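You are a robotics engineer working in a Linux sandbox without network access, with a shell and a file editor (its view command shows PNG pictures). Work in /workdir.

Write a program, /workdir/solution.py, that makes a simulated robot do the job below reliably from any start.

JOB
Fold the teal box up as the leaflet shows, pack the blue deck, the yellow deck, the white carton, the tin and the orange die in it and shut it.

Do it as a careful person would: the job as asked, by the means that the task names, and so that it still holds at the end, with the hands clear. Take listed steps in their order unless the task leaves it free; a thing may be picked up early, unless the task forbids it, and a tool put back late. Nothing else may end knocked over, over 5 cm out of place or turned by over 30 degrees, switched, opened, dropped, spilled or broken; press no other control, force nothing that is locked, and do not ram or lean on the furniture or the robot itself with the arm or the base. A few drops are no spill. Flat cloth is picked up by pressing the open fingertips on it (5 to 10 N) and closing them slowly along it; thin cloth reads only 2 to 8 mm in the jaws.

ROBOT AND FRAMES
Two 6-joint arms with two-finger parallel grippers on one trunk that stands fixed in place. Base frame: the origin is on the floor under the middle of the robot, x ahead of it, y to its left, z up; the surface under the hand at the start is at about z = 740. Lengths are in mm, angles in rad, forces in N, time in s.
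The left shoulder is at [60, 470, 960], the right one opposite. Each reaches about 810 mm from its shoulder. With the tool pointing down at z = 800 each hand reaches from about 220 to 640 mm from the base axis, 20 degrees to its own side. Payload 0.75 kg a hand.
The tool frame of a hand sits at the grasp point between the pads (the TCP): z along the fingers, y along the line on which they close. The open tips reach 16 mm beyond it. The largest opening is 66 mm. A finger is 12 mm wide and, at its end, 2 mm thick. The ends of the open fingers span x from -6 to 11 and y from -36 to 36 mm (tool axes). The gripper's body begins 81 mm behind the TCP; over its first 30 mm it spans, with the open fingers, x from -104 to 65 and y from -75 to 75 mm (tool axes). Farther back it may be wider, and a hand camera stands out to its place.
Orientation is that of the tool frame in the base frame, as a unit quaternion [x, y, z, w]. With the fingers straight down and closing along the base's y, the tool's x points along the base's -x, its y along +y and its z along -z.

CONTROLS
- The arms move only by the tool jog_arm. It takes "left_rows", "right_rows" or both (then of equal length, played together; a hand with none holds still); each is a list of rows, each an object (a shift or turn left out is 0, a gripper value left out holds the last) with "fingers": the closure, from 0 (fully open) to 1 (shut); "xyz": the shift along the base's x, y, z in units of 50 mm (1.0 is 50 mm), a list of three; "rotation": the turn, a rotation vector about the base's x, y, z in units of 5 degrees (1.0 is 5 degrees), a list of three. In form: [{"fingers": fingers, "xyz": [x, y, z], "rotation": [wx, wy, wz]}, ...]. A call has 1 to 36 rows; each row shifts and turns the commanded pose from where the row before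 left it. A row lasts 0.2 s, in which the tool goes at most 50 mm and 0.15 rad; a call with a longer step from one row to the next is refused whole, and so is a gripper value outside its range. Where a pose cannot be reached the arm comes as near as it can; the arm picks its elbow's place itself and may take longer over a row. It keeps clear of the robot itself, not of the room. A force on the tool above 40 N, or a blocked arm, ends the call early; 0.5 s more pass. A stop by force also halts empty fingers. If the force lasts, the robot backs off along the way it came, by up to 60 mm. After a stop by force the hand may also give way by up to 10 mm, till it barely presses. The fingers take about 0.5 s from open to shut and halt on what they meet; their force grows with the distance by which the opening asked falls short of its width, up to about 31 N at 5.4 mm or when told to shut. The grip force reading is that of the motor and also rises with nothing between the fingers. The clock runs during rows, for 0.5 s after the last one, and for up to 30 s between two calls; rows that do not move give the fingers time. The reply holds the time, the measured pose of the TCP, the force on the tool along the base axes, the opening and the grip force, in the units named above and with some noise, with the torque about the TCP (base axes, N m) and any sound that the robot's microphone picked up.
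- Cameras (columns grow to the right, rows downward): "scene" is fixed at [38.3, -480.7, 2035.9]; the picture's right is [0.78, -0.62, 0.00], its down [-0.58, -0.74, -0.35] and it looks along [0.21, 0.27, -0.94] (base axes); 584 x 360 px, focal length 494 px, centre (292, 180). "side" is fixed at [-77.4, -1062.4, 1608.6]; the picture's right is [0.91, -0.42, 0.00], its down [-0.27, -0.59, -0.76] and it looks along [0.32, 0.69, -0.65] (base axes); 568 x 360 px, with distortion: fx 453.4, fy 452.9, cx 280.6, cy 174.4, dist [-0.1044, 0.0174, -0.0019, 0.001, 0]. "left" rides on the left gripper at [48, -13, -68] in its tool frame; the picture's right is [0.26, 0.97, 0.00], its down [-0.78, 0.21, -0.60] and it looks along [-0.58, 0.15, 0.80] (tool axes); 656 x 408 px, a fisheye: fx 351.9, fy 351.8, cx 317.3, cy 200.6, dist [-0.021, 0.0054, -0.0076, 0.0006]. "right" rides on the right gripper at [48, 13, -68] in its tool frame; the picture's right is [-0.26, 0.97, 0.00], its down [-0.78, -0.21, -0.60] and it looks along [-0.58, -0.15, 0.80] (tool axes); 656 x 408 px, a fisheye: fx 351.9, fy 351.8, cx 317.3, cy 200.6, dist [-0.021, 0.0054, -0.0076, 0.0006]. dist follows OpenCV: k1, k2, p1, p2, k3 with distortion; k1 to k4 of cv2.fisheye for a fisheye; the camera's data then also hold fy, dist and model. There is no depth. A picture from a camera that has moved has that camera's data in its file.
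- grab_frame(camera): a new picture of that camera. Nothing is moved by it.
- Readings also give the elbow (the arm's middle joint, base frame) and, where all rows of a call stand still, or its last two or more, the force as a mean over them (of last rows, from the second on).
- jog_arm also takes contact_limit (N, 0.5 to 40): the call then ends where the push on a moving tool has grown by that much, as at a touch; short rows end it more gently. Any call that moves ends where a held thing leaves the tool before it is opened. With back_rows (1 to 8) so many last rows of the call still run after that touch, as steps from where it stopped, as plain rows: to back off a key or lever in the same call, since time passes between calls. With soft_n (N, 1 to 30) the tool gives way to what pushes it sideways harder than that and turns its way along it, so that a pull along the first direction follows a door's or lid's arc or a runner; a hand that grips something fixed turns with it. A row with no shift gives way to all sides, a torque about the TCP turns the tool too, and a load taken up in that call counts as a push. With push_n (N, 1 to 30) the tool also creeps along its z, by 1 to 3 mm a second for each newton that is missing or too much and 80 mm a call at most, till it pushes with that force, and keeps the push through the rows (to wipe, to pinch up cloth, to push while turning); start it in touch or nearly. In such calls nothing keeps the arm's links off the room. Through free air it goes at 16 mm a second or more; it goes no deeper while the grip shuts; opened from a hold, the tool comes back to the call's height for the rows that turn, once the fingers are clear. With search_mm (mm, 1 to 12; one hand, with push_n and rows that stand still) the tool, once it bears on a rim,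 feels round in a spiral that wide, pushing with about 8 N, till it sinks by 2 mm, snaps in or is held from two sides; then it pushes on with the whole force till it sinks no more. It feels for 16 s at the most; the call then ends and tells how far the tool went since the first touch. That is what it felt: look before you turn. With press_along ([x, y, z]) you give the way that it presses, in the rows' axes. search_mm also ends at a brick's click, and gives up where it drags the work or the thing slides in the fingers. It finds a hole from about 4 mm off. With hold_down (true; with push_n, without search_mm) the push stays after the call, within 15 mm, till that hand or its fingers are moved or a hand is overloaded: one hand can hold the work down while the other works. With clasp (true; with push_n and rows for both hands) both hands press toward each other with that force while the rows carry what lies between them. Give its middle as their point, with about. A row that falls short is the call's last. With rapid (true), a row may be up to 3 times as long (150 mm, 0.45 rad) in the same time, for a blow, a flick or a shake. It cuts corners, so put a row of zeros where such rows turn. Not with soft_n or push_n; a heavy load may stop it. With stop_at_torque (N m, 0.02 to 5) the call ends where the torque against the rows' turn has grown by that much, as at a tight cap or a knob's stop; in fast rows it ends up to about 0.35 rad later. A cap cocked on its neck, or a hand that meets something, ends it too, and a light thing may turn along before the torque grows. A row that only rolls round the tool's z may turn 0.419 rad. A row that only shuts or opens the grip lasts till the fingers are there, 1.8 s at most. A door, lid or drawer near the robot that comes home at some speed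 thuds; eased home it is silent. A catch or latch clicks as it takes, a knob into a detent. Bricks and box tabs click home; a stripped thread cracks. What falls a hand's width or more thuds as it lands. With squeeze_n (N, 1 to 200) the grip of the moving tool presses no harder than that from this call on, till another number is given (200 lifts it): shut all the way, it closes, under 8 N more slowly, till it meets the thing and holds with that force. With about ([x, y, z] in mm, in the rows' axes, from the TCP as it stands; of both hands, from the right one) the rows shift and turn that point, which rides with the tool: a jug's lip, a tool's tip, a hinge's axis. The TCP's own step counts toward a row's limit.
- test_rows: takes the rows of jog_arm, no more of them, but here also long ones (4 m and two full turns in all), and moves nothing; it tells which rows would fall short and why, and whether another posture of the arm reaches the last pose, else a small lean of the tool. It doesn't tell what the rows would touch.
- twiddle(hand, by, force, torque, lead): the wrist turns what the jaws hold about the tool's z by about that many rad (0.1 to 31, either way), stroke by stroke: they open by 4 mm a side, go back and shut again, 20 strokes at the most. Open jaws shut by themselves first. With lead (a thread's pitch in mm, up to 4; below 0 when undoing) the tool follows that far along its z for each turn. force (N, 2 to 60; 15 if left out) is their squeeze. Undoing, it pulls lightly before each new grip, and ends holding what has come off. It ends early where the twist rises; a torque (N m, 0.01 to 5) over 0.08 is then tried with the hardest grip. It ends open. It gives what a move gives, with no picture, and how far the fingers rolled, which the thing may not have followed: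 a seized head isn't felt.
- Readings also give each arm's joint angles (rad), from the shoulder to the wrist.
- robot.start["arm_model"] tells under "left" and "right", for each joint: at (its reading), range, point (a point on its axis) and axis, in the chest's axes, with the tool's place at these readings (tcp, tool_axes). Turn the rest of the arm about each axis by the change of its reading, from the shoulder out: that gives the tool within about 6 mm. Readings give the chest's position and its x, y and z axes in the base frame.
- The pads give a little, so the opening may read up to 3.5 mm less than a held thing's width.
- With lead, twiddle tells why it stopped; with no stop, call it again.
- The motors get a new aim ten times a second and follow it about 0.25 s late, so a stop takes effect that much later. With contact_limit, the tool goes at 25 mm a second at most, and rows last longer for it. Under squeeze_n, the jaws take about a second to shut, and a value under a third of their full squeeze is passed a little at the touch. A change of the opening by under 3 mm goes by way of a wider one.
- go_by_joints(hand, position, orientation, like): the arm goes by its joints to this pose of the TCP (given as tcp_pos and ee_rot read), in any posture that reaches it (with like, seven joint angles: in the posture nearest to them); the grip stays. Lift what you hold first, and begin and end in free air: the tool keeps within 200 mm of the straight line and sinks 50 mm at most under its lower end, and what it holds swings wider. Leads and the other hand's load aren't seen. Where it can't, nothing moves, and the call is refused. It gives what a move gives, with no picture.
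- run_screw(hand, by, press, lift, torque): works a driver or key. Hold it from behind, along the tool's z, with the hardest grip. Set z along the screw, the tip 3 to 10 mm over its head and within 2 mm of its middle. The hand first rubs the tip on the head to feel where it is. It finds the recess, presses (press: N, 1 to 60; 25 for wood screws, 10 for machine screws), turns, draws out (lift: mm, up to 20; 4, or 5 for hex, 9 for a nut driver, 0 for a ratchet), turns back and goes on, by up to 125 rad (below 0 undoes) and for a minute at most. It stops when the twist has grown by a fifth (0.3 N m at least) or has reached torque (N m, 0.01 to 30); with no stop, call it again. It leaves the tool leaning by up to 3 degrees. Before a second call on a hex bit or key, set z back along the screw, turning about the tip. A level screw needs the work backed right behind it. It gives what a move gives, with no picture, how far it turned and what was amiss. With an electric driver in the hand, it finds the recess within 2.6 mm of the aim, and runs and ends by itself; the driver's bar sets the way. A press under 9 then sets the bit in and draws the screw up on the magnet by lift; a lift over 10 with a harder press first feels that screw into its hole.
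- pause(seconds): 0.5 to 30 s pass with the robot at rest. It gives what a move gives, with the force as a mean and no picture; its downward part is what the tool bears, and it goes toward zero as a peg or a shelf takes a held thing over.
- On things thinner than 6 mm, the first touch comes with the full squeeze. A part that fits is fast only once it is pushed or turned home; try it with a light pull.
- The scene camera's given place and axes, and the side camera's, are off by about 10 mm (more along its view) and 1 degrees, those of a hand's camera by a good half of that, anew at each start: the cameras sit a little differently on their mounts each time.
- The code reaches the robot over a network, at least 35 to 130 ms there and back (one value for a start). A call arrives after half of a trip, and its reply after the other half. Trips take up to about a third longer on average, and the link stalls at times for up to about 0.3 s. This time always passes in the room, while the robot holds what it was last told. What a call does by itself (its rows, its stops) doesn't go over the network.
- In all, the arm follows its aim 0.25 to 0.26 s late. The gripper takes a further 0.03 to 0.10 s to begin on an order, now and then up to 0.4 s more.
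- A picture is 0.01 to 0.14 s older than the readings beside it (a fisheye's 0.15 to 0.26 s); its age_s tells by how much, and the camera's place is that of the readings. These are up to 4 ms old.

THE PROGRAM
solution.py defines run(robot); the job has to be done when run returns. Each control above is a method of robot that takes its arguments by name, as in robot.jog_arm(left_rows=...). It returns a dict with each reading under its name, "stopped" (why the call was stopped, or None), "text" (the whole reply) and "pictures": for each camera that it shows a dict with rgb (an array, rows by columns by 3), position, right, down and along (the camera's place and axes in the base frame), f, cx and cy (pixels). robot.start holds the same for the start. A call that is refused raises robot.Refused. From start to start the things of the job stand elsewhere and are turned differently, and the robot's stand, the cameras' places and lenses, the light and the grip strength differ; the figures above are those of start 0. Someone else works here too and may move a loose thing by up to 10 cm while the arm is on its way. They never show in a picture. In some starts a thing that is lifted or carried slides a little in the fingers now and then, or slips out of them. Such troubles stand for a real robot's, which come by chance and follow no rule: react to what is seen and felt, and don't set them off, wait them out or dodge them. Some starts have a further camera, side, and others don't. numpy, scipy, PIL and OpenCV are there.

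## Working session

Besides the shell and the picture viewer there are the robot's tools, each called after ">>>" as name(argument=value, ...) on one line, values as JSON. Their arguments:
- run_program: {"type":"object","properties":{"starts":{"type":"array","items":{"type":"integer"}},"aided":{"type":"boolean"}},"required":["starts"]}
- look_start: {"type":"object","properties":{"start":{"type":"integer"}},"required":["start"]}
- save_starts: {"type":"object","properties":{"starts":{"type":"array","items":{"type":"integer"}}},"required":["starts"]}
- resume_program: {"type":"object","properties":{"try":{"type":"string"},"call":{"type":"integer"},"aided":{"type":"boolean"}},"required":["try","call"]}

Start 0 reads:
time: 0.0
left_tcp_pos: [326.0, 137.5, 1018.0]
left_ee_rot: [0.002, 1.0, 0.009, -0.007]
left_wrist_force: [-0.2, -0.3, -0.5]
left_ft_torque: [0.01, -0.01, 0.0]
left_opening: 66.2
left_grasp_force: 0.1
left_joint angles: [0.895, 0.246, 0.0, 1.388, 0.0, 1.531, 0.892]
left_elbow: [143.0, 366.4, 1237.1]
right_tcp_pos: [320.6, -149.1, 1025.2]
right_ee_rot: [-0.002, 1.0, -0.008, -0.007]
right_wrist_force: [-0.4, 0.2, -0.4]
right_ft_torque: [0.01, -0.02, 0.01]
right_opening: 65.9
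right_grasp_force: 0.0
right_joint angles: [0.888, 0.201, 0.0, 1.428, 0.0, 1.536, 0.885]
right_elbow: [134.1, -379.1, 1243.2]
chest position: [-0.0, 0.1, 959.9]
chest axes: [[1.0, 0.0, 0.0], [0.0, 1.0, 0.0], [0.0, 0.0, 1.0]]
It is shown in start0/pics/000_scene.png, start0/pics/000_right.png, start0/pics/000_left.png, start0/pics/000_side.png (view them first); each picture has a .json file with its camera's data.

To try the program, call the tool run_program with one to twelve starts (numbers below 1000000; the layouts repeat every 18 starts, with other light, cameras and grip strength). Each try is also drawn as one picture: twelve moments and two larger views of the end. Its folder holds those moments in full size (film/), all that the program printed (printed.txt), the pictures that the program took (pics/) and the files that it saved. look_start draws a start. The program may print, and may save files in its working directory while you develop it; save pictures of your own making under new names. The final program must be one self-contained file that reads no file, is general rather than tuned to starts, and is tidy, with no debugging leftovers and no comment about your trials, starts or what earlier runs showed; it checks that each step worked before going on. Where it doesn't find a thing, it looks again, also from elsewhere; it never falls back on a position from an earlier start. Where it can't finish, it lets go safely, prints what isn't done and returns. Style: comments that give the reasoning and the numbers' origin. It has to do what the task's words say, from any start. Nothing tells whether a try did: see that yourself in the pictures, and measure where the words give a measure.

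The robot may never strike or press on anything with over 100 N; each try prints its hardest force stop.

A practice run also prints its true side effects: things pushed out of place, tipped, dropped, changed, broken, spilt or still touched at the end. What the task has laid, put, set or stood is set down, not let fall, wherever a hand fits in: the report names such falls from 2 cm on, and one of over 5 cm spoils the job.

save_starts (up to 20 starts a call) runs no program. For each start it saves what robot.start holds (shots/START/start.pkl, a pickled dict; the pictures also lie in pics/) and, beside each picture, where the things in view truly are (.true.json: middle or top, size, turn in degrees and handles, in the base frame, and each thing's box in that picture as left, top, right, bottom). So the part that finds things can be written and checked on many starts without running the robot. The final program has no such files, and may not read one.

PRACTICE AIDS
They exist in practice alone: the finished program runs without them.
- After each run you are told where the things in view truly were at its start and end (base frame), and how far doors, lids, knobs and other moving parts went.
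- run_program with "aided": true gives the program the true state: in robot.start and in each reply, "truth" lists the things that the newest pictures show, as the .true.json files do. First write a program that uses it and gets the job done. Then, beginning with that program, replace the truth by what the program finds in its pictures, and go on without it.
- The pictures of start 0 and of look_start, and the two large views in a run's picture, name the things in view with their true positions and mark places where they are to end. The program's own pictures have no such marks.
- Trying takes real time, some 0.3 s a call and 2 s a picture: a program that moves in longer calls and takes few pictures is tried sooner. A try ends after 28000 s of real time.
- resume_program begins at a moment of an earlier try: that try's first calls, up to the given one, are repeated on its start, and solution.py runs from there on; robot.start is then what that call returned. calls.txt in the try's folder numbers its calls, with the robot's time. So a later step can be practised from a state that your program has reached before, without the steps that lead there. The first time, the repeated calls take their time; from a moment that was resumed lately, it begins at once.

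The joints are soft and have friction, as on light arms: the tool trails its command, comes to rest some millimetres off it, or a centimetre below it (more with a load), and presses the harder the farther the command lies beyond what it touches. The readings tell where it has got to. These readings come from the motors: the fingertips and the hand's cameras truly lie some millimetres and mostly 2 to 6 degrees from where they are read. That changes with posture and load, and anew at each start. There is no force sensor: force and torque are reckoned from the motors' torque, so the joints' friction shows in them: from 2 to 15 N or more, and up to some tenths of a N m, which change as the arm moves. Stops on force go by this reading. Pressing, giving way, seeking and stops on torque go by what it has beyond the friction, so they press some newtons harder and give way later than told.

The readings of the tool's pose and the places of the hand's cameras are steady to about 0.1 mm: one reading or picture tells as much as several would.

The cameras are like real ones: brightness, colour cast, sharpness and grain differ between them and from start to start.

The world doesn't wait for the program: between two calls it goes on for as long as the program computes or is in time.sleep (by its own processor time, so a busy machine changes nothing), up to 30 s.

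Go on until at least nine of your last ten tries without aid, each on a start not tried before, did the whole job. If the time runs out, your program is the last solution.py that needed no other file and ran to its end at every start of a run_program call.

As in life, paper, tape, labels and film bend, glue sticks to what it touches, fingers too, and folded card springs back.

```bash
cd /workdir; ls -laR . | head -60; cat start0/pics/*.json; nproc; free -g; python3 -V; pip list 2>/dev/null
```

```text
.:
total 16
drwxr-xr-x  4 agent agent 4096 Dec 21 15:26 .
drwxr-xr-x 22 root  root  4096 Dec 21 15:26 ..
drwxr-xr-x  2 agent agent 4096 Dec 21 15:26 pics
drwxr-xr-x  3 agent agent 4096 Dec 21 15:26 start0

./pics:
total 8
drwxr-xr-x 2 agent agent 4096 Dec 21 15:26 .
drwxr-xr-x 4 agent agent 4096 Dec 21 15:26 ..

./start0:
total 12
drwxr-xr-x 3 agent agent 4096 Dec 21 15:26 .
drwxr-xr-x 4 agent agent 4096 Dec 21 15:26 ..
drwxr-xr-x 2 agent agent 4096 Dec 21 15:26 pics

./start0/pics:
total 1316
drwxr-xr-x 2 agent agent   4096 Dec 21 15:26 .
drwxr-xr-x 3 agent agent   4096 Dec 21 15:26 ..
-rw-r--r-- 1 agent agent    271 Jan  1  1970 000_left.json
-rw-r--r-- 1 agent agent 351399 Jan  1  1970 000_left.png
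-rw-r--r-- 1 agent agent    274 Jan  1  1970 000_right.json
-rw-r--r-- 1 agent agent 333033 Jan  1  1970 000_right.png
-rw-r--r-- 1 agent agent    196 Jan  1  1970 000_scene.json
-rw-r--r-- 1 agent agent 330583 Jan  1  1970 000_scene.png
-rw-r--r-- 1 agent agent    274 Jan  1  1970 000_side.json
-rw-r--r-- 1 agent agent 299951 Jan  1  1970 000_side.png
{"position": [278.9, 123.5, 1086.0], "right": [-0.253, 0.9673, 0.0201], "down": [0.7841, 0.1929, 0.5898], "along": [0.5666, 0.1651, -0.8073], "f": 351.9, "cx": 317.3, "cy": 200.6, "fy": 351.8, "dist": [-0.021, 0.0054, -0.0076, 0.0006], "model": "fisheye", "age_s": 0.186}{"position": [273.4, -135.7, 1093.6], "right": [0.252, 0.9676, -0.0185], "down": [0.7841, -0.1929, 0.5898], "along": [0.5671, -0.1632, -0.8074], "f": 351.9, "cx": 317.3, "cy": 200.6, "fy": 351.8, "dist": [-0.021, 0.0054, -0.0076, 0.0006], "model": "fisheye", "age_s": 0.199}{"position": [38.3, -480.7, 2035.9], "right": [0.7845, -0.6201, 0.0], "down": [-0.5817, -0.7359, -0.3464], "along": [0.2148, 0.2718, -0.9381], "f": 494.5, "cx": 292.0, "cy": 180.0, "age_s": 0.019}{"position": [-77.4, -1062.4, 1608.6], "right": [0.9089, -0.4171, 0.0], "down": [-0.269, -0.5863, -0.7641], "along": [0.3187, 0.6945, -0.645], "f": 453.4, "cx": 280.6, "cy": 174.4, "fy": 452.9, "dist": [-0.1044, 0.0174, -0.0019, 0.001, 0], "model": "radial", "age_s": 0.049}2
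               total        used        free      shared  buff/cache   available
Mem:               3           0           3           0           0           3
Swap:              0           0           0
Python 3.13.15
```

View /workdir/start0/pics/000_scene.png

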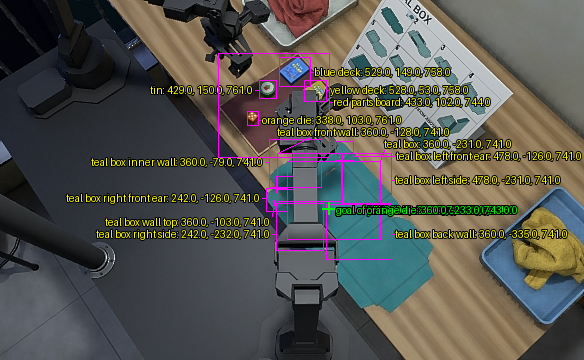

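View /workdir/start0/pics/000_right.png

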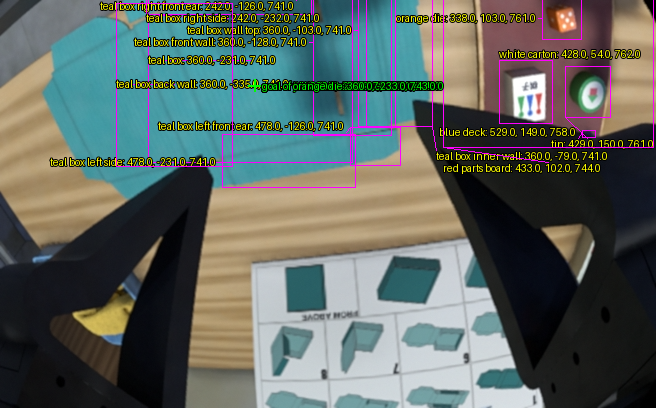

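View /workdir/start0/pics/000_left.png

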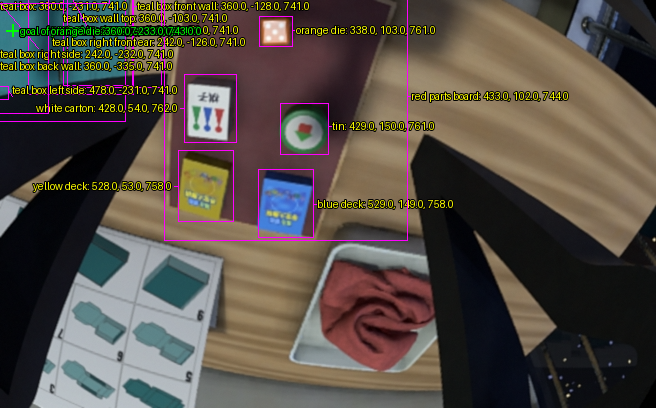

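View /workdir/start0/pics/000_side.png

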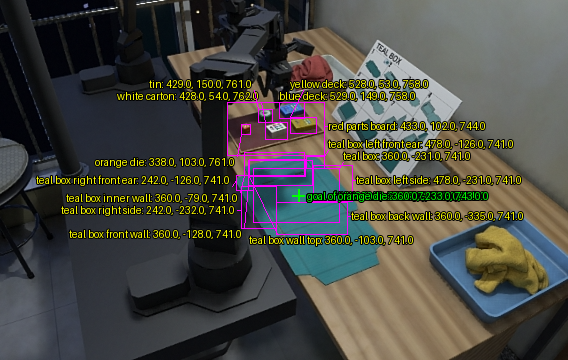

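>>> save_starts(starts=[0,1,2,3,4,5,6,7,8,9,10,11,12,13,14,15,16,17])

```text
shots/0: start.pkl, pics/000_scene.true.json, pics/000_right.true.json, pics/000_left.true.json, pics/000_side.true.json
shots/1: start.pkl, pics/000_scene.true.json, pics/000_right.true.json, pics/000_left.true.json, pics/000_side.true.json
shots/2: start.pkl, pics/000_scene.true.json, pics/000_right.true.json, pics/000_left.true.json, pics/000_side.true.json
shots/3: start.pkl, pics/000_scene.true.json, pics/000_right.true.json, pics/000_left.true.json, pics/000_side.true.json
shots/4: start.pkl, pics/000_scene.true.json, pics/000_right.true.json, pics/000_left.true.json, pics/000_side.true.json
shots/5: start.pkl, pics/000_scene.true.json, pics/000_right.true.json, pics/000_left.true.json, pics/000_side.true.json
shots/6: start.pkl, pics/000_scene.true.json, pics/000_right.true.json, pics/000_left.true.json, pics/000_side.true.json
shots/7: start.pkl, pics/000_scene.true.json, pics/000_right.true.json, pics/000_left.true.json, pics/000_side.true.json
shots/8: start.pkl, pics/000_scene.true.json, pics/000_right.true.json, pics/000_left.true.json, pics/000_side.true.json
shots/9: start.pkl, pics/000_scene.true.json, pics/000_right.true.json, pics/000_left.true.json, pics/000_side.true.json
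shots/10: start.pkl, pics/000_scene.true.json, pics/000_right.true.json, pics/000_left.true.json, pics/000_side.true.json
shots/11: start.pkl, pics/000_scene.true.json, pics/000_right.true.json, pics/000_left.true.json, pics/000_side.true.json
shots/12: start.pkl, pics/000_scene.true.json, pics/000_right.true.json, pics/000_left.true.json, pics/000_side.true.json
shots/13: start.pkl, pics/000_scene.true.json, pics/000_right.true.json, pics/000_left.true.json, pics/000_side.true.json
shots/14: start.pkl, pics/000_scene.true.json, pics/000_right.true.json, pics/000_left.true.json, pics/000_side.true.json
shots/15: start.pkl, pics/000_scene.true.json, pics/000_right.true.json, pics/000_left.true.json, pics/000_side.true.json
shots/16: start.pkl, pics/000_scene.true.json, pics/000_right.true.json, pics/000_left.true.json, pics/000_side.true.json
shots/17: start.pkl, pics/000_scene.true.json, pics/000_right.true.json, pics/000_left.true.json, pics/000_side.true.json
```

```bash
cd /workdir; ls shots/0 shots/0/pics; python3 -c "
import json
d=json.load(open('shots/0/pics/000_scene.true.json'))
print(type(d))
for t in (d if isinstance(d,list) else d.items()): print(t)
import pickle
s=pickle.load(open('shots/0/start.pkl','rb'))
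for k,v in s.items():
    if k!='pictures': print(k,v)
print(s['pictures'].keys(), s['pictures']['left'].keys())
"; python3 -c "import numpy,scipy,cv2,PIL;print(numpy.__version__,scipy.__version__,cv2.__version__,PIL.__version__)"; python3 -c "import matplotlib; print(matplotlib.__version__)"
```

```text
shots/0:
pics
start.pkl

shots/0/pics:
000_left.json
000_left.png
000_left.true.json
000_right.json
000_right.png
000_right.true.json
000_scene.json
000_scene.png
000_scene.true.json
000_side.json
000_side.png
000_side.true.json
<class 'dict'>
('time_s', 0.0)
('things', [{'name': 'teal box', 'centre': [360.0, -231.0, 741.0], 'size': [193.0, 163.0, 3.0], 'yaw': -180.0, 'tilt': 0, 'foot_top_z': [740.0, 743.0], 'box': [287, 161, 380, 239]}, {'name': 'blue deck', 'centre': [529.0, 149.0, 758.0], 'size': [53.0, 73.0, 19.0], 'yaw': -88.0, 'tilt': 0, 'foot_top_z': [749.0, 768.0], 'box': [279, 57, 310, 86]}, {'name': 'teal box inside', 'top': [360.0, -233.0, 743.0], 'size': [166.0, 126.0], 'yaw': -180.0}, {'name': 'yellow deck', 'centre': [528.0, 53.0, 758.0], 'size': [53.0, 73.0, 19.0], 'yaw': -95.0, 'tilt': 0, 'foot_top_z': [749.0, 768.0], 'box': [304, 80, 326, 101]}, {'name': 'white carton', 'centre': [428.0, 54.0, 762.0], 'size': [42.0, 56.0, 26.0], 'yaw': -86.0, 'tilt': 0, 'foot_top_z': [749.0, 775.0]}, {'name': 'tin', 'centre': [429.0, 150.0, 761.0], 'size': [47.0, 47.0, 24.0], 'yaw': -91.0, 'tilt': 0, 'foot_top_z': [749.0, 773.0], 'box': [259, 80, 276, 98]}, {'name': 'orange die', 'centre': [338.0, 103.0, 761.0], 'size': [25.0, 25.0, 25.0], 'yaw': -77.0, 'tilt': 0, 'foot_top_z': [749.0, 774.0], 'box': [247, 111, 258, 125]}, {'name': 'teal box front wall', 'centre': [360.0, -128.0, 741.0], 'moves': 'turns', 'axis': [1.0, 0.0, 0.0], 'pivot': [360.0, -150.0, 741.0], 'now':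 -0.0, 'shut_open': [90.0, 0.0], 'box': [277, 153, 341, 201]}, {'name': 'teal box wall top', 'centre': [360.0, -103.0, 741.0], 'moves': 'turns', 'axis': [1.0, 0.0, 0.0], 'pivot': [360.0, -107.0, 741.0], 'now': -0.0, 'shut_open': [90.0, 0.0], 'box': [276, 176, 293, 189]}, {'name': 'teal box inner wall', 'centre': [360.0, -79.0, 741.0], 'handles': [[360.0, -66.0, 741.0]], 'moves': 'turns', 'axis': [1.0, 0.0, 0.0], 'pivot': [360.0, -100.0, 741.0], 'now': 0.0, 'shut_open': [90.0, 0.0], 'box': [269, 139, 321, 187]}, {'name': 'teal box right front ear', 'centre': [242.0, -126.0, 741.0], 'handles': [[246.0, -105.0, 741.0]], 'moves': 'turns', 'axis': [1.0, 0.0, 0.0], 'pivot': [241.0, -153.0, 741.0], 'now': -0.0, 'shut_open': [90.0, 0.0], 'box': [266, 188, 287, 211]}, {'name': 'red parts board', 'centre': [433.0, 102.0, 744.0], 'size': [200.0, 300.0, 9.0], 'yaw': -91.0, 'tilt': 0, 'foot_top_z': [740.0, 749.0], 'box': [218, 53, 329, 157]}, {'name': 'teal box right side', 'centre': [242.0, -232.0, 741.0], 'moves': 'turns', 'axis': [0.0, 1.0, 0.0], 'pivot': [264.0, -232.0, 741.0], 'now': 0.0, 'shut_open': [90.0, 0.0], 'box': [276, 203, 323, 250]}, {'name': 'teal box left front ear', 'centre': [478.0, -126.0, 741.0], 'handles': [[469.0, -105.0, 741.0]], 'moves': 'turns', 'axis': [1.0, 0.0, 0.0], 'pivot': [479.0, -153.0, 741.0], 'now': -0.0, 'shut_open': [90.0, 0.0], 'box': [335, 141, 353, 160]}, {'name': 'teal box left side', 'centre': [478.0, -231.0, 741.0], 'moves': 'turns', 'axis': [0.0, -1.0, 0.0], 'pivot': [457.0, -231.0, 741.0], 'now': 0.0, 'shut_open': [90.0, 0.0], 'box': [342, 153, 391, 203]}, {'name': 'teal box back wall', 'centre': [360.0, -335.0, 741.0], 'moves': 'turns', 'axis': [-1.0, 0.0, 0.0], 'pivot': [360.0, -313.0, 741.0], 'now': -0.0, 'shut_open': [90.0, 0.0], 'box':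 [326, 204, 391, 259]}])
stopped None
text time: 0.0
left_tcp_pos: [326.0, 137.5, 1018.0]
left_ee_rot: [0.002, 1.0, 0.009, -0.007]
left_wrist_force: [-0.2, -0.3, -0.5]
left_ft_torque: [0.01, -0.01, 0.0]
left_opening: 66.2
left_grasp_force: 0.1
left_joint angles: [0.895, 0.246, 0.0, 1.388, 0.0, 1.531, 0.892]
left_elbow: [143.0, 366.4, 1237.1]
right_tcp_pos: [320.6, -149.1, 1025.2]
right_ee_rot: [-0.002, 1.0, -0.008, -0.007]
right_wrist_force: [-0.4, 0.2, -0.4]
right_ft_torque: [0.01, -0.02, 0.01]
right_opening: 65.9
right_grasp_force: 0.0
right_joint angles: [0.888, 0.201, 0.0, 1.428, 0.0, 1.536, 0.885]
right_elbow: [134.1, -379.1, 1243.2]
chest position: [-0.0, 0.1, 959.9]
chest axes: [[1.0, 0.0, 0.0], [0.0, 1.0, 0.0], [0.0, 0.0, 1.0]]
time 0.0
left_tcp_pos [326.0, 137.5, 1018.0]
left_ee_rot [0.002, 1.0, 0.009, -0.007]
left_wrist_force [-0.2, -0.3, -0.5]
left_ft_torque [0.01, -0.01, 0.0]
left_opening 66.2
left_grasp_force 0.1
left_joint angles [0.895, 0.246, 0.0, 1.388, 0.0, 1.531, 0.892]
left_elbow [143.0, 366.4, 1237.1]
right_tcp_pos [320.6, -149.1, 1025.2]
right_ee_rot [-0.002, 1.0, -0.008, -0.007]
right_wrist_force [-0.4, 0.2, -0.4]
right_ft_torque [0.01, -0.02, 0.01]
right_opening 65.9
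right_grasp_force 0.0
right_joint angles [0.888, 0.201, 0.0, 1.428, 0.0, 1.536, 0.885]
right_elbow [134.1, -379.1, 1243.2]
chest position [-0.0, 0.1, 959.9]
chest axes [[1.0, 0.0, 0.0], [0.0, 1.0, 0.0], [0.0, 0.0, 1.0]]
arm_model {'left': {'at': [0.89605, 0.24592, 0.0, 1.38736, 0.00035, 1.53065, 0.89186], 'range': [[-3.05433, 3.05433], [-1.81514, 1.22173], [0.0, 0.0], [0.03491, 3.10669], [-3.05433, 3.05433], [-1.8326, 2.19911], [-3.05433, 3.05433]], 'point': [[60.0, 470.0, -48.0], [60.0, 470.0, 0.0], [60.0, 470.0, 0.0], [141.7, 367.9, 276.5], [266.4, 212.0, 264.0], [328.7, 134.1, 257.8], [327.2, 135.9, 153.1]], 'axis': [[0.0, 0.0, -1.0], [0.7809, 0.6247, 0.0], [0.0, 0.0, 0.0], [0.7809, 0.6247, 0.0], [-0.6235, 0.7794, 0.0623], [0.7809, 0.6247, -0.0004], [0.0143, -0.0171, 0.9998]], 'slides': [False, False, False, False, False, False, False], 'tcp': [326.0, 137.5, 58.1], 'tool_axes': [[-0.9999, 0.0033, 0.0135], [0.0035, 0.9998, 0.0171], [-0.0135, 0.0171, -0.9998]]}, 'right': {'at': [0.8889, 0.20019, 0.0, 1.42785, 0.0007, 1.53502, 0.88471], 'range': [[-3.05433, 3.05433], [-1.81514, 1.22173], [0.0, 0.0], [0.03491, 3.10669], [-3.05433, 3.05433], [-1.8326, 2.19911], [-3.05433, 3.05433]], 'point': [[60.0, -470.0, -48.1], [60.0, -470.0, 0.0], [60.0, -470.0, 0.0], [134.4, -378.4, 282.2], [260.2, -223.3, 270.7], [323.1, -145.8, 265.0], [321.7, -147.5, 160.3]], 'axis': [[0.0, 0.0, 1.0], [-0.7764, 0.6302, 0.0], [0.0, 0.0, 0.0], [-0.7764, 0.6302, 0.0], [0.6292, 0.7752, -0.0571], [-0.7764, 0.6302, 0.0006], [-0.014, -0.0163, -0.9998]], 'slides': [False, False, False, False, False, False, False], 'tcp': [320.4, -149.1, 65.3], 'tool_axes': [[-0.9999, -0.0033, 0.0132], [-0.0035, 0.9999, -0.0162], [-0.0132, -0.0163, -0.9998]]}}
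dict_keys(['scene', 'right', 'left', 'side']) dict_keys(['position', 'right', 'down', 'along', 'f', 'cx', 'cy', 'fy', 'dist', 'model', 'age_s', 'rgb'])
2.3.5 1.16.1 4.12.0 12.3.0Traceback (most recent call last):
  File "<string>", line 1, in <module>
    import matplotlib; print(matplotlib.__version__)
    ^^^^^^^^^^^^^^^^^
ModuleNotFoundError: No module named 'matplotlib'
```

```bash
cd /workdir; python3 -c "
import json
for s in range(18):
    th={}
    for c in ['scene','side','left','right']:
        try: d=json.load(open(f'shots/{s}/pics/000_{c}.true.json'))
        except: continue
        for t in d['things']: th[t['name']]=t
    if s==0:
        for n,t in th.items(): print({k:v for k,v in t.items() if k!='box'})
    print(s, len(th))
    for n in ['teal box','red parts board','blue deck','yellow deck','white carton','tin','orange die']:
        t=th.get(n)
        if t: print('   ',n,t['centre'],t['size'],t['yaw'])
    print('   ', [n for n in th if 'teal' not in n])
"
python3 -c "
import pickle,numpy as np,cv2
ims=[]
for s in range(18):
    d=pickle.load(open(f'shots/{s}/start.pkl','rb'))
    im=d['pictures']['scene']['rgb']
    print(s,list(d['pictures']),im.shape,d['pictures']['scene']['position'],d['pictures']['scene']['f'],d['left_tcp_pos'],d['right_tcp_pos'],d['chest position'], d['pictures']['left']['rgb'].shape)
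    im=cv2.resize(im,(584,360)).copy()
    cv2.putText(im,str(s),(5,25),0,1,(255,255,0),2)
    ims.append(im)
for k in range(2):
    g=np.vstack([np.hstack(ims[k*9+i*3:k*9+i*3+3]) for i in range(3)])
    cv2.imwrite(f'/tmp/g{k}.png',g[...,::-1])
"
```

```text
{'name': 'teal box', 'centre': [360.0, -231.0, 741.0], 'size': [193.0, 163.0, 3.0], 'yaw': -180.0, 'tilt': 0, 'foot_top_z': [740.0, 743.0]}
{'name': 'blue deck', 'centre': [529.0, 149.0, 758.0], 'size': [53.0, 73.0, 19.0], 'yaw': -88.0, 'tilt': 0, 'foot_top_z': [749.0, 768.0]}
{'name': 'teal box inside', 'top': [360.0, -233.0, 743.0], 'size': [166.0, 126.0], 'yaw': -180.0}
{'name': 'yellow deck', 'centre': [528.0, 53.0, 758.0], 'size': [53.0, 73.0, 19.0], 'yaw': -95.0, 'tilt': 0, 'foot_top_z': [749.0, 768.0]}
{'name': 'white carton', 'centre': [428.0, 54.0, 762.0], 'size': [42.0, 56.0, 26.0], 'yaw': -86.0, 'tilt': 0, 'foot_top_z': [749.0, 775.0]}
{'name': 'tin', 'centre': [429.0, 150.0, 761.0], 'size': [47.0, 47.0, 24.0], 'yaw': -91.0, 'tilt': 0, 'foot_top_z': [749.0, 773.0]}
{'name': 'orange die', 'centre': [338.0, 103.0, 761.0], 'size': [25.0, 25.0, 25.0], 'yaw': -77.0, 'tilt': 0, 'foot_top_z': [749.0, 774.0]}
{'name': 'teal box front wall', 'centre': [360.0, -128.0, 741.0], 'moves': 'turns', 'axis': [1.0, 0.0, 0.0], 'pivot': [360.0, -150.0, 741.0], 'now': -0.0, 'shut_open': [90.0, 0.0]}
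{'name': 'teal box wall top', 'centre': [360.0, -103.0, 741.0], 'moves': 'turns', 'axis': [1.0, 0.0, 0.0], 'pivot': [360.0, -107.0, 741.0], 'now': -0.0, 'shut_open': [90.0, 0.0]}
{'name': 'teal box inner wall', 'centre': [360.0, -79.0, 741.0], 'handles': [[360.0, -66.0, 741.0]], 'moves': 'turns', 'axis': [1.0, 0.0, 0.0], 'pivot': [360.0, -100.0, 741.0], 'now': 0.0, 'shut_open': [90.0, 0.0]}
{'name': 'teal box right front ear', 'centre': [242.0, -126.0, 741.0], 'handles': [[246.0, -105.0, 741.0]], 'moves': 'turns', 'axis': [1.0, 0.0, 0.0], 'pivot': [241.0, -153.0, 741.0], 'now': -0.0, 'shut_open': [90.0, 0.0]}
{'name': 'red parts board', 'centre': [433.0, 102.0, 744.0], 'size': [200.0, 300.0, 9.0], 'yaw': -91.0, 'tilt': 0, 'foot_top_z': [740.0, 749.0]}
{'name': 'teal box right side', 'centre': [242.0, -232.0, 741.0], 'moves': 'turns', 'axis': [0.0, 1.0, 0.0], 'pivot': [264.0, -232.0, 741.0], 'now': 0.0, 'shut_open': [90.0, 0.0]}
{'name': 'teal box left front ear', 'centre': [478.0, -126.0, 741.0], 'handles': [[469.0, -105.0, 741.0]], 'moves': 'turns', 'axis': [1.0, 0.0, 0.0], 'pivot': [479.0, -153.0, 741.0], 'now': -0.0, 'shut_open': [90.0, 0.0]}
{'name': 'teal box left side', 'centre': [478.0, -231.0, 741.0], 'moves': 'turns', 'axis': [0.0, -1.0, 0.0], 'pivot': [457.0, -231.0, 741.0], 'now': 0.0, 'shut_open': [90.0, 0.0]}
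{'name': 'teal box back wall', 'centre': [360.0, -335.0, 741.0], 'moves': 'turns', 'axis': [-1.0, 0.0, 0.0], 'pivot': [360.0, -313.0, 741.0], 'now': -0.0, 'shut_open': [90.0, 0.0]}
0 16
    teal box [360.0, -231.0, 741.0] [193.0, 163.0, 3.0] -180.0
    red parts board [433.0, 102.0, 744.0] [200.0, 300.0, 9.0] -91.0
    blue deck [529.0, 149.0, 758.0] [53.0, 73.0, 19.0] -88.0
    yellow deck [528.0, 53.0, 758.0] [53.0, 73.0, 19.0] -95.0
    white carton [428.0, 54.0, 762.0] [42.0, 56.0, 26.0] -86.0
    tin [429.0, 150.0, 761.0] [47.0, 47.0, 24.0] -91.0
    orange die [338.0, 103.0, 761.0] [25.0, 25.0, 25.0] -77.0
    ['blue deck', 'yellow deck', 'white carton', 'tin', 'orange die', 'red parts board']
1 16
    teal box [392.0, -216.0, 741.0] [193.0, 163.0, 3.0] 156.0
    red parts board [372.0, 164.0, 744.0] [200.0, 300.0, 9.0] -179.0
    blue deck [422.0, 70.0, 758.0] [53.0, 73.0, 19.0] -176.0
    yellow deck [326.0, 68.0, 758.0] [53.0, 73.0, 19.0] 177.0
    white carton [324.0, 168.0, 762.0] [42.0, 56.0, 26.0] -174.0
    tin [420.0, 170.0, 761.0] [47.0, 47.0, 24.0] -179.0
    orange die [370.0, 259.0, 761.0] [25.0, 25.0, 25.0] -165.0
    ['blue deck', 'yellow deck', 'white carton', 'tin', 'orange die', 'red parts board']
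2 16
    teal box [419.0, -180.0, 741.0] [193.0, 163.0, 3.0] 177.0
    red parts board [388.0, 104.0, 744.0] [200.0, 300.0, 9.0] -90.0
    blue deck [484.0, 151.0, 758.0] [53.0, 73.0, 19.0] -87.0
    yellow deck [483.0, 55.0, 758.0] [53.0, 73.0, 19.0] -94.0
    white carton [383.0, 56.0, 762.0] [42.0, 56.0, 26.0] -85.0
    tin [384.0, 152.0, 761.0] [47.0, 47.0, 24.0] -90.0
    orange die [293.0, 104.0, 761.0] [25.0, 25.0, 25.0] -76.0
    ['blue deck', 'yellow deck', 'white carton', 'tin', 'orange die', 'red parts board']
3 16
    teal box [432.0, -218.0, 741.0] [193.0, 163.0, 3.0] 163.0
    red parts board [396.0, 158.0, 744.0] [200.0, 300.0, 9.0] 1.0
    blue deck [347.0, 252.0, 758.0] [53.0, 73.0, 19.0] 4.0
    yellow deck [443.0, 254.0, 758.0] [53.0, 73.0, 19.0] -3.0
    white carton [444.0, 154.0, 762.0] [42.0, 56.0, 26.0] 6.0
    tin [348.0, 152.0, 761.0] [47.0, 47.0, 24.0] 1.0
    orange die [397.0, 63.0, 761.0] [25.0, 25.0, 25.0] 15.0
    ['blue deck', 'yellow deck', 'white carton', 'tin', 'orange die', 'red parts board']
4 16
    teal box [440.0, -49.0, 741.0] [193.0, 163.0, 3.0] -162.0
    red parts board [498.0, 258.0, 744.0] [200.0, 300.0, 9.0] -90.0
    blue deck [593.0, 306.0, 758.0] [53.0, 73.0, 19.0] -87.0
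    yellow deck [593.0, 210.0, 758.0] [53.0, 73.0, 19.0] -94.0
    white carton [493.0, 210.0, 762.0] [42.0, 56.0, 26.0] -85.0
    tin [493.0, 306.0, 761.0] [47.0, 47.0, 24.0] -90.0
    orange die [403.0, 258.0, 761.0] [25.0, 25.0, 25.0] -76.0
    ['blue deck', 'yellow deck', 'white carton', 'tin', 'orange die', 'red parts board']
5 16
    teal box [368.0, -314.0, 741.0] [193.0, 163.0, 3.0] -178.0
    red parts board [416.0, 45.0, 744.0] [200.0, 300.0, 9.0] -178.0
    blue deck [468.0, -48.0, 758.0] [53.0, 73.0, 19.0] -175.0
    yellow deck [372.0, -52.0, 758.0] [53.0, 73.0, 19.0] 178.0
    white carton [368.0, 48.0, 762.0] [42.0, 56.0, 26.0] -173.0
    tin [464.0, 52.0, 761.0] [47.0, 47.0, 24.0] -178.0
    orange die [412.0, 140.0, 761.0] [25.0, 25.0, 25.0] -164.0
    ['blue deck', 'yellow deck', 'white carton', 'tin', 'orange die', 'red parts board']
6 16
    teal box [324.0, -101.0, 741.0] [193.0, 163.0, 3.0] -179.0
    blue deck [464.0, 252.0, 758.0] [53.0, 73.0, 19.0] -83.0
    yellow deck [470.0, 157.0, 758.0] [53.0, 73.0, 19.0] -90.0
    white carton [370.0, 150.0, 762.0] [42.0, 56.0, 26.0] -81.0
    tin [364.0, 246.0, 761.0] [47.0, 47.0, 24.0] -86.0
    orange die [277.0, 192.0, 761.0] [25.0, 25.0, 25.0] -72.0
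    ['blue deck', 'yellow deck', 'white carton', 'tin', 'orange die']
7 16
    teal box [459.0, -159.0, 741.0] [193.0, 163.0, 3.0] -173.0
    red parts board [411.0, 153.0, 744.0] [200.0, 300.0, 9.0] -89.0
    blue deck [506.0, 202.0, 758.0] [53.0, 73.0, 19.0] -86.0
    yellow deck [507.0, 106.0, 758.0] [53.0, 73.0, 19.0] -93.0
    white carton [407.0, 104.0, 762.0] [42.0, 56.0, 26.0] -84.0
    tin [406.0, 200.0, 761.0] [47.0, 47.0, 24.0] -89.0
    orange die [316.0, 151.0, 761.0] [25.0, 25.0, 25.0] -75.0
    ['blue deck', 'yellow deck', 'white carton', 'tin', 'orange die', 'red parts board']
8 16
    teal box [404.0, -155.0, 741.0] [193.0, 163.0, 3.0] -165.0
    blue deck [535.0, 201.0, 758.0] [53.0, 73.0, 19.0] -88.0
    yellow deck [534.0, 105.0, 758.0] [53.0, 73.0, 19.0] -95.0
    white carton [434.0, 106.0, 762.0] [42.0, 56.0, 26.0] -86.0
    tin [435.0, 202.0, 761.0] [47.0, 47.0, 24.0] -91.0
    orange die [344.0, 155.0, 761.0] [25.0, 25.0, 25.0] -77.0
    ['blue deck', 'yellow deck', 'white carton', 'tin', 'orange die']
9 16
    teal box [399.0, -183.0, 741.0] [193.0, 163.0, 3.0] -162.0
    red parts board [398.0, 158.0, 744.0] [200.0, 300.0, 9.0] -90.0
    blue deck [493.0, 206.0, 758.0] [53.0, 73.0, 19.0] -87.0
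    yellow deck [493.0, 110.0, 758.0] [53.0, 73.0, 19.0] -94.0
    white carton [393.0, 110.0, 762.0] [42.0, 56.0, 26.0] -85.0
    tin [393.0, 206.0, 761.0] [47.0, 47.0, 24.0] -90.0
    orange die [303.0, 158.0, 761.0] [25.0, 25.0, 25.0] -76.0
    ['blue deck', 'yellow deck', 'white carton', 'tin', 'orange die', 'red parts board', 'red t-shirt', 'white wash tub']
10 16
    teal box [450.0, -134.0, 741.0] [193.0, 163.0, 3.0] -172.0
    red parts board [498.0, 158.0, 744.0] [200.0, 300.0, 9.0] -90.0
    blue deck [593.0, 206.0, 758.0] [53.0, 73.0, 19.0] -87.0
    yellow deck [593.0, 110.0, 758.0] [53.0, 73.0, 19.0] -94.0
    white carton [493.0, 110.0, 762.0] [42.0, 56.0, 26.0] -85.0
    tin [493.0, 206.0, 761.0] [47.0, 47.0, 24.0] -90.0
    orange die [403.0, 158.0, 761.0] [25.0, 25.0, 25.0] -76.0
    ['blue deck', 'yellow deck', 'white carton', 'tin', 'orange die', 'red parts board']
11 16
    teal box [341.0, -189.0, 741.0] [193.0, 163.0, 3.0] -150.0
    red parts board [390.0, 151.0, 744.0] [200.0, 300.0, 9.0] -91.0
    blue deck [486.0, 197.0, 758.0] [53.0, 73.0, 19.0] -88.0
    yellow deck [484.0, 101.0, 758.0] [53.0, 73.0, 19.0] -95.0
    white carton [384.0, 103.0, 762.0] [42.0, 56.0, 26.0] -86.0
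    tin [386.0, 199.0, 761.0] [47.0, 47.0, 24.0] -91.0
    orange die [295.0, 152.0, 761.0] [25.0, 25.0, 25.0] -77.0
    ['blue deck', 'yellow deck', 'white carton', 'tin', 'orange die', 'red parts board']
12 16
    teal box [396.0, -99.0, 741.0] [193.0, 163.0, 3.0] 172.0
    red parts board [387.0, 199.0, 744.0] [200.0, 300.0, 9.0] -87.0
    blue deck [479.0, 253.0, 758.0] [53.0, 73.0, 19.0] -84.0
    yellow deck [485.0, 157.0, 758.0] [53.0, 73.0, 19.0] -91.0
    white carton [385.0, 151.0, 762.0] [42.0, 56.0, 26.0] -82.0
    tin [379.0, 247.0, 761.0] [47.0, 47.0, 24.0] -87.0
    orange die [292.0, 194.0, 761.0] [25.0, 25.0, 25.0] -73.0
    ['blue deck', 'yellow deck', 'white carton', 'tin', 'orange die', 'red parts board']
13 16
    teal box [342.0, -179.0, 741.0] [193.0, 163.0, 3.0] -155.0
    red parts board [400.0, 151.0, 744.0] [200.0, 300.0, 9.0] -90.0
    blue deck [495.0, 199.0, 758.0] [53.0, 73.0, 19.0] -87.0
    yellow deck [495.0, 103.0, 758.0] [53.0, 73.0, 19.0] -94.0
    white carton [395.0, 103.0, 762.0] [42.0, 56.0, 26.0] -85.0
    tin [395.0, 199.0, 761.0] [47.0, 47.0, 24.0] -90.0
    orange die [305.0, 151.0, 761.0] [25.0, 25.0, 25.0] -76.0
    ['blue deck', 'yellow deck', 'white carton', 'tin', 'orange die', 'red parts board']
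14 16
    teal box [361.0, -93.0, 741.0] [193.0, 163.0, 3.0] 158.0
    blue deck [501.0, 298.0, 758.0] [53.0, 73.0, 19.0] -88.0
    yellow deck [498.0, 202.0, 758.0] [53.0, 73.0, 19.0] -95.0
    white carton [398.0, 204.0, 762.0] [42.0, 56.0, 26.0] -86.0
    tin [401.0, 300.0, 761.0] [47.0, 47.0, 24.0] -91.0
    orange die [310.0, 255.0, 761.0] [25.0, 25.0, 25.0] -77.0
    ['blue deck', 'yellow deck', 'white carton', 'tin', 'orange die']
15 16
    teal box [357.0, -189.0, 741.0] [193.0, 163.0, 3.0] 145.0
    red parts board [351.0, 192.0, 744.0] [200.0, 300.0, 9.0] 1.0
    blue deck [301.0, 286.0, 758.0] [53.0, 73.0, 19.0] 4.0
    yellow deck [397.0, 288.0, 758.0] [53.0, 73.0, 19.0] -3.0
    white carton [399.0, 188.0, 762.0] [42.0, 56.0, 26.0] 6.0
    tin [303.0, 186.0, 761.0] [47.0, 47.0, 24.0] 1.0
    orange die [353.0, 97.0, 761.0] [25.0, 25.0, 25.0] 15.0
    ['blue deck', 'yellow deck', 'white carton', 'tin', 'orange die', 'red parts board']
16 16
    teal box [492.0, -250.0, 741.0] [193.0, 163.0, 3.0] -160.0
    blue deck [593.0, 156.0, 758.0] [53.0, 73.0, 19.0] -87.0
    yellow deck [593.0, 60.0, 758.0] [53.0, 73.0, 19.0] -94.0
    white carton [493.0, 60.0, 762.0] [42.0, 56.0, 26.0] -85.0
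    tin [493.0, 156.0, 761.0] [47.0, 47.0, 24.0] -90.0
    orange die [403.0, 108.0, 761.0] [25.0, 25.0, 25.0] -76.0
    ['blue deck', 'yellow deck', 'white carton', 'tin', 'orange die']
17 16
    teal box [326.0, -163.0, 741.0] [193.0, 163.0, 3.0] 176.0
    blue deck [493.0, 206.0, 758.0] [53.0, 73.0, 19.0] -87.0
    yellow deck [493.0, 110.0, 758.0] [53.0, 73.0, 19.0] -94.0
    white carton [393.0, 110.0, 762.0] [42.0, 56.0, 26.0] -85.0
    tin [393.0, 206.0, 761.0] [47.0, 47.0, 24.0] -90.0
    orange die [303.0, 158.0, 761.0] [25.0, 25.0, 25.0] -76.0
    ['blue deck', 'yellow deck', 'white carton', 'tin', 'orange die']
0 ['scene', 'right', 'left', 'side'] (360, 584, 3) [  38.3 -480.7 2035.9] 494.5 [326.0, 137.5, 1018.0] [320.6, -149.1, 1025.2] [-0.0, 0.1, 959.9] (408, 656, 3)
1 ['scene', 'right', 'left', 'side'] (360, 584, 3) [ 130.9 -183.8 1822.6] 461.6 [317.6, 156.1, 1056.3] [270.0, -103.3, 1058.4] [0.1, 0.1, 960.0] (408, 656, 3)
2 ['scene', 'right', 'left', 'side'] (360, 584, 3) [ 160.5 -120.1 1790. ] 458.7 [332.8, 119.3, 978.9] [320.2, -148.8, 1027.7] [-0.1, -0.1, 960.0] (408, 656, 3)
3 ['scene', 'right', 'left', 'side'] (360, 584, 3) [ 100.7 -466.2 2069.2] 494.5 [327.8, 133.3, 1021.6] [322.2, -143.6, 996.1] [0.1, -0.1, 960.0] (408, 656, 3)
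4 ['scene', 'right', 'left', 'side'] (360, 584, 3) [ 237.3  125.4 1784.4] 364.3 [349.6, 300.5, 1057.6] [285.8, -32.6, 1046.1] [-0.2, 0.1, 960.0] (408, 656, 3)
5 ['scene', 'right', 'left', 'side'] (360, 584, 3) [ 539.2 -128.7 1790.8] 415.9 [348.3, 54.5, 970.6] [351.6, -225.6, 990.5] [-0.1, 0.2, 960.0] (408, 656, 3)
6 ['scene', 'right', 'left', 'side'] (360, 584, 3) [ 123.9 -132.2 1744.3] 494.5 [342.5, 240.2, 1062.1] [347.7, -52.3, 991.1] [-0.1, -0.1, 959.8] (408, 656, 3)
7 ['scene', 'right', 'left', 'side'] (360, 584, 3) [ 203.  -132.3 1797.8] 487.9 [369.5, 195.5, 1025.7] [328.5, -127.2, 988.8] [-0.1, 0.1, 960.1] (408, 656, 3)
8 ['scene', 'right', 'left', 'side'] (360, 584, 3) [ -81.5 -256.9 2040.3] 494.5 [318.1, 154.9, 1044.5] [382.9, -162.9, 973.2] [0.1, -0.0, 959.8] (408, 656, 3)
9 ['scene', 'right', 'left', 'side'] (360, 584, 3) [ -13.  -352.7 2113.6] 494.5 [381.3, 276.0, 973.5] [279.6, -70.1, 1062.4] [-0.0, -0.1, 960.1] (408, 656, 3)
10 ['scene', 'right', 'left', 'side'] (360, 584, 3) [ 149.4 -149.5 2072.9] 494.5 [360.2, 211.8, 1050.7] [340.3, -92.1, 1009.8] [-0.0, -0.1, 959.9] (408, 656, 3)
11 ['scene', 'right', 'left', 'side'] (360, 584, 3) [  71.2 -271.1 2128.3] 494.5 [381.4, 170.3, 971.0] [319.6, -150.4, 1038.7] [0.1, -0.2, 960.1] (408, 656, 3)
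12 ['scene', 'right', 'left', 'side'] (360, 584, 3) [ 155.8 -211.3 1740.9] 480.7 [355.2, 219.5, 1029.0] [283.9, -46.6, 1064.2] [-0.0, -0.1, 959.9] (408, 656, 3)
13 ['scene', 'right', 'left', 'side'] (360, 584, 3) [  83.6 -201.2 1761.3] 466.9 [260.4, 127.3, 1069.0] [331.3, -121.6, 1051.1] [-0.2, 0.2, 959.8] (408, 656, 3)
14 ['scene', 'right', 'left', 'side'] (360, 584, 3) [ 198.1  -50.7 1791.3] 432.4 [376.0, 416.6, 1050.2] [350.9, -16.8, 976.7] [0.2, 0.1, 959.9] (408, 656, 3)
15 ['scene', 'right', 'left', 'side'] (360, 584, 3) [ 424.     3.  1804.7] 371.7 [361.3, 212.2, 1053.8] [281.8, -59.7, 944.2] [0.2, 0.2, 960.1] (408, 656, 3)
16 ['scene', 'right', 'left', 'side'] (360, 584, 3) [ 142.3  248.2 2036.4] 463.0 [416.5, 768.5, 962.6] [388.9, -149.1, 977.0] [0.0, -0.1, 960.1] (408, 656, 3)
17 ['scene', 'right', 'left', 'side'] (360, 584, 3) [  52.5 -100.  1711.6] 454.3 [306.7, 176.6, 1072.4] [331.8, -119.4, 1023.4] [0.1, 0.1, 960.1] (408, 656, 3)
```

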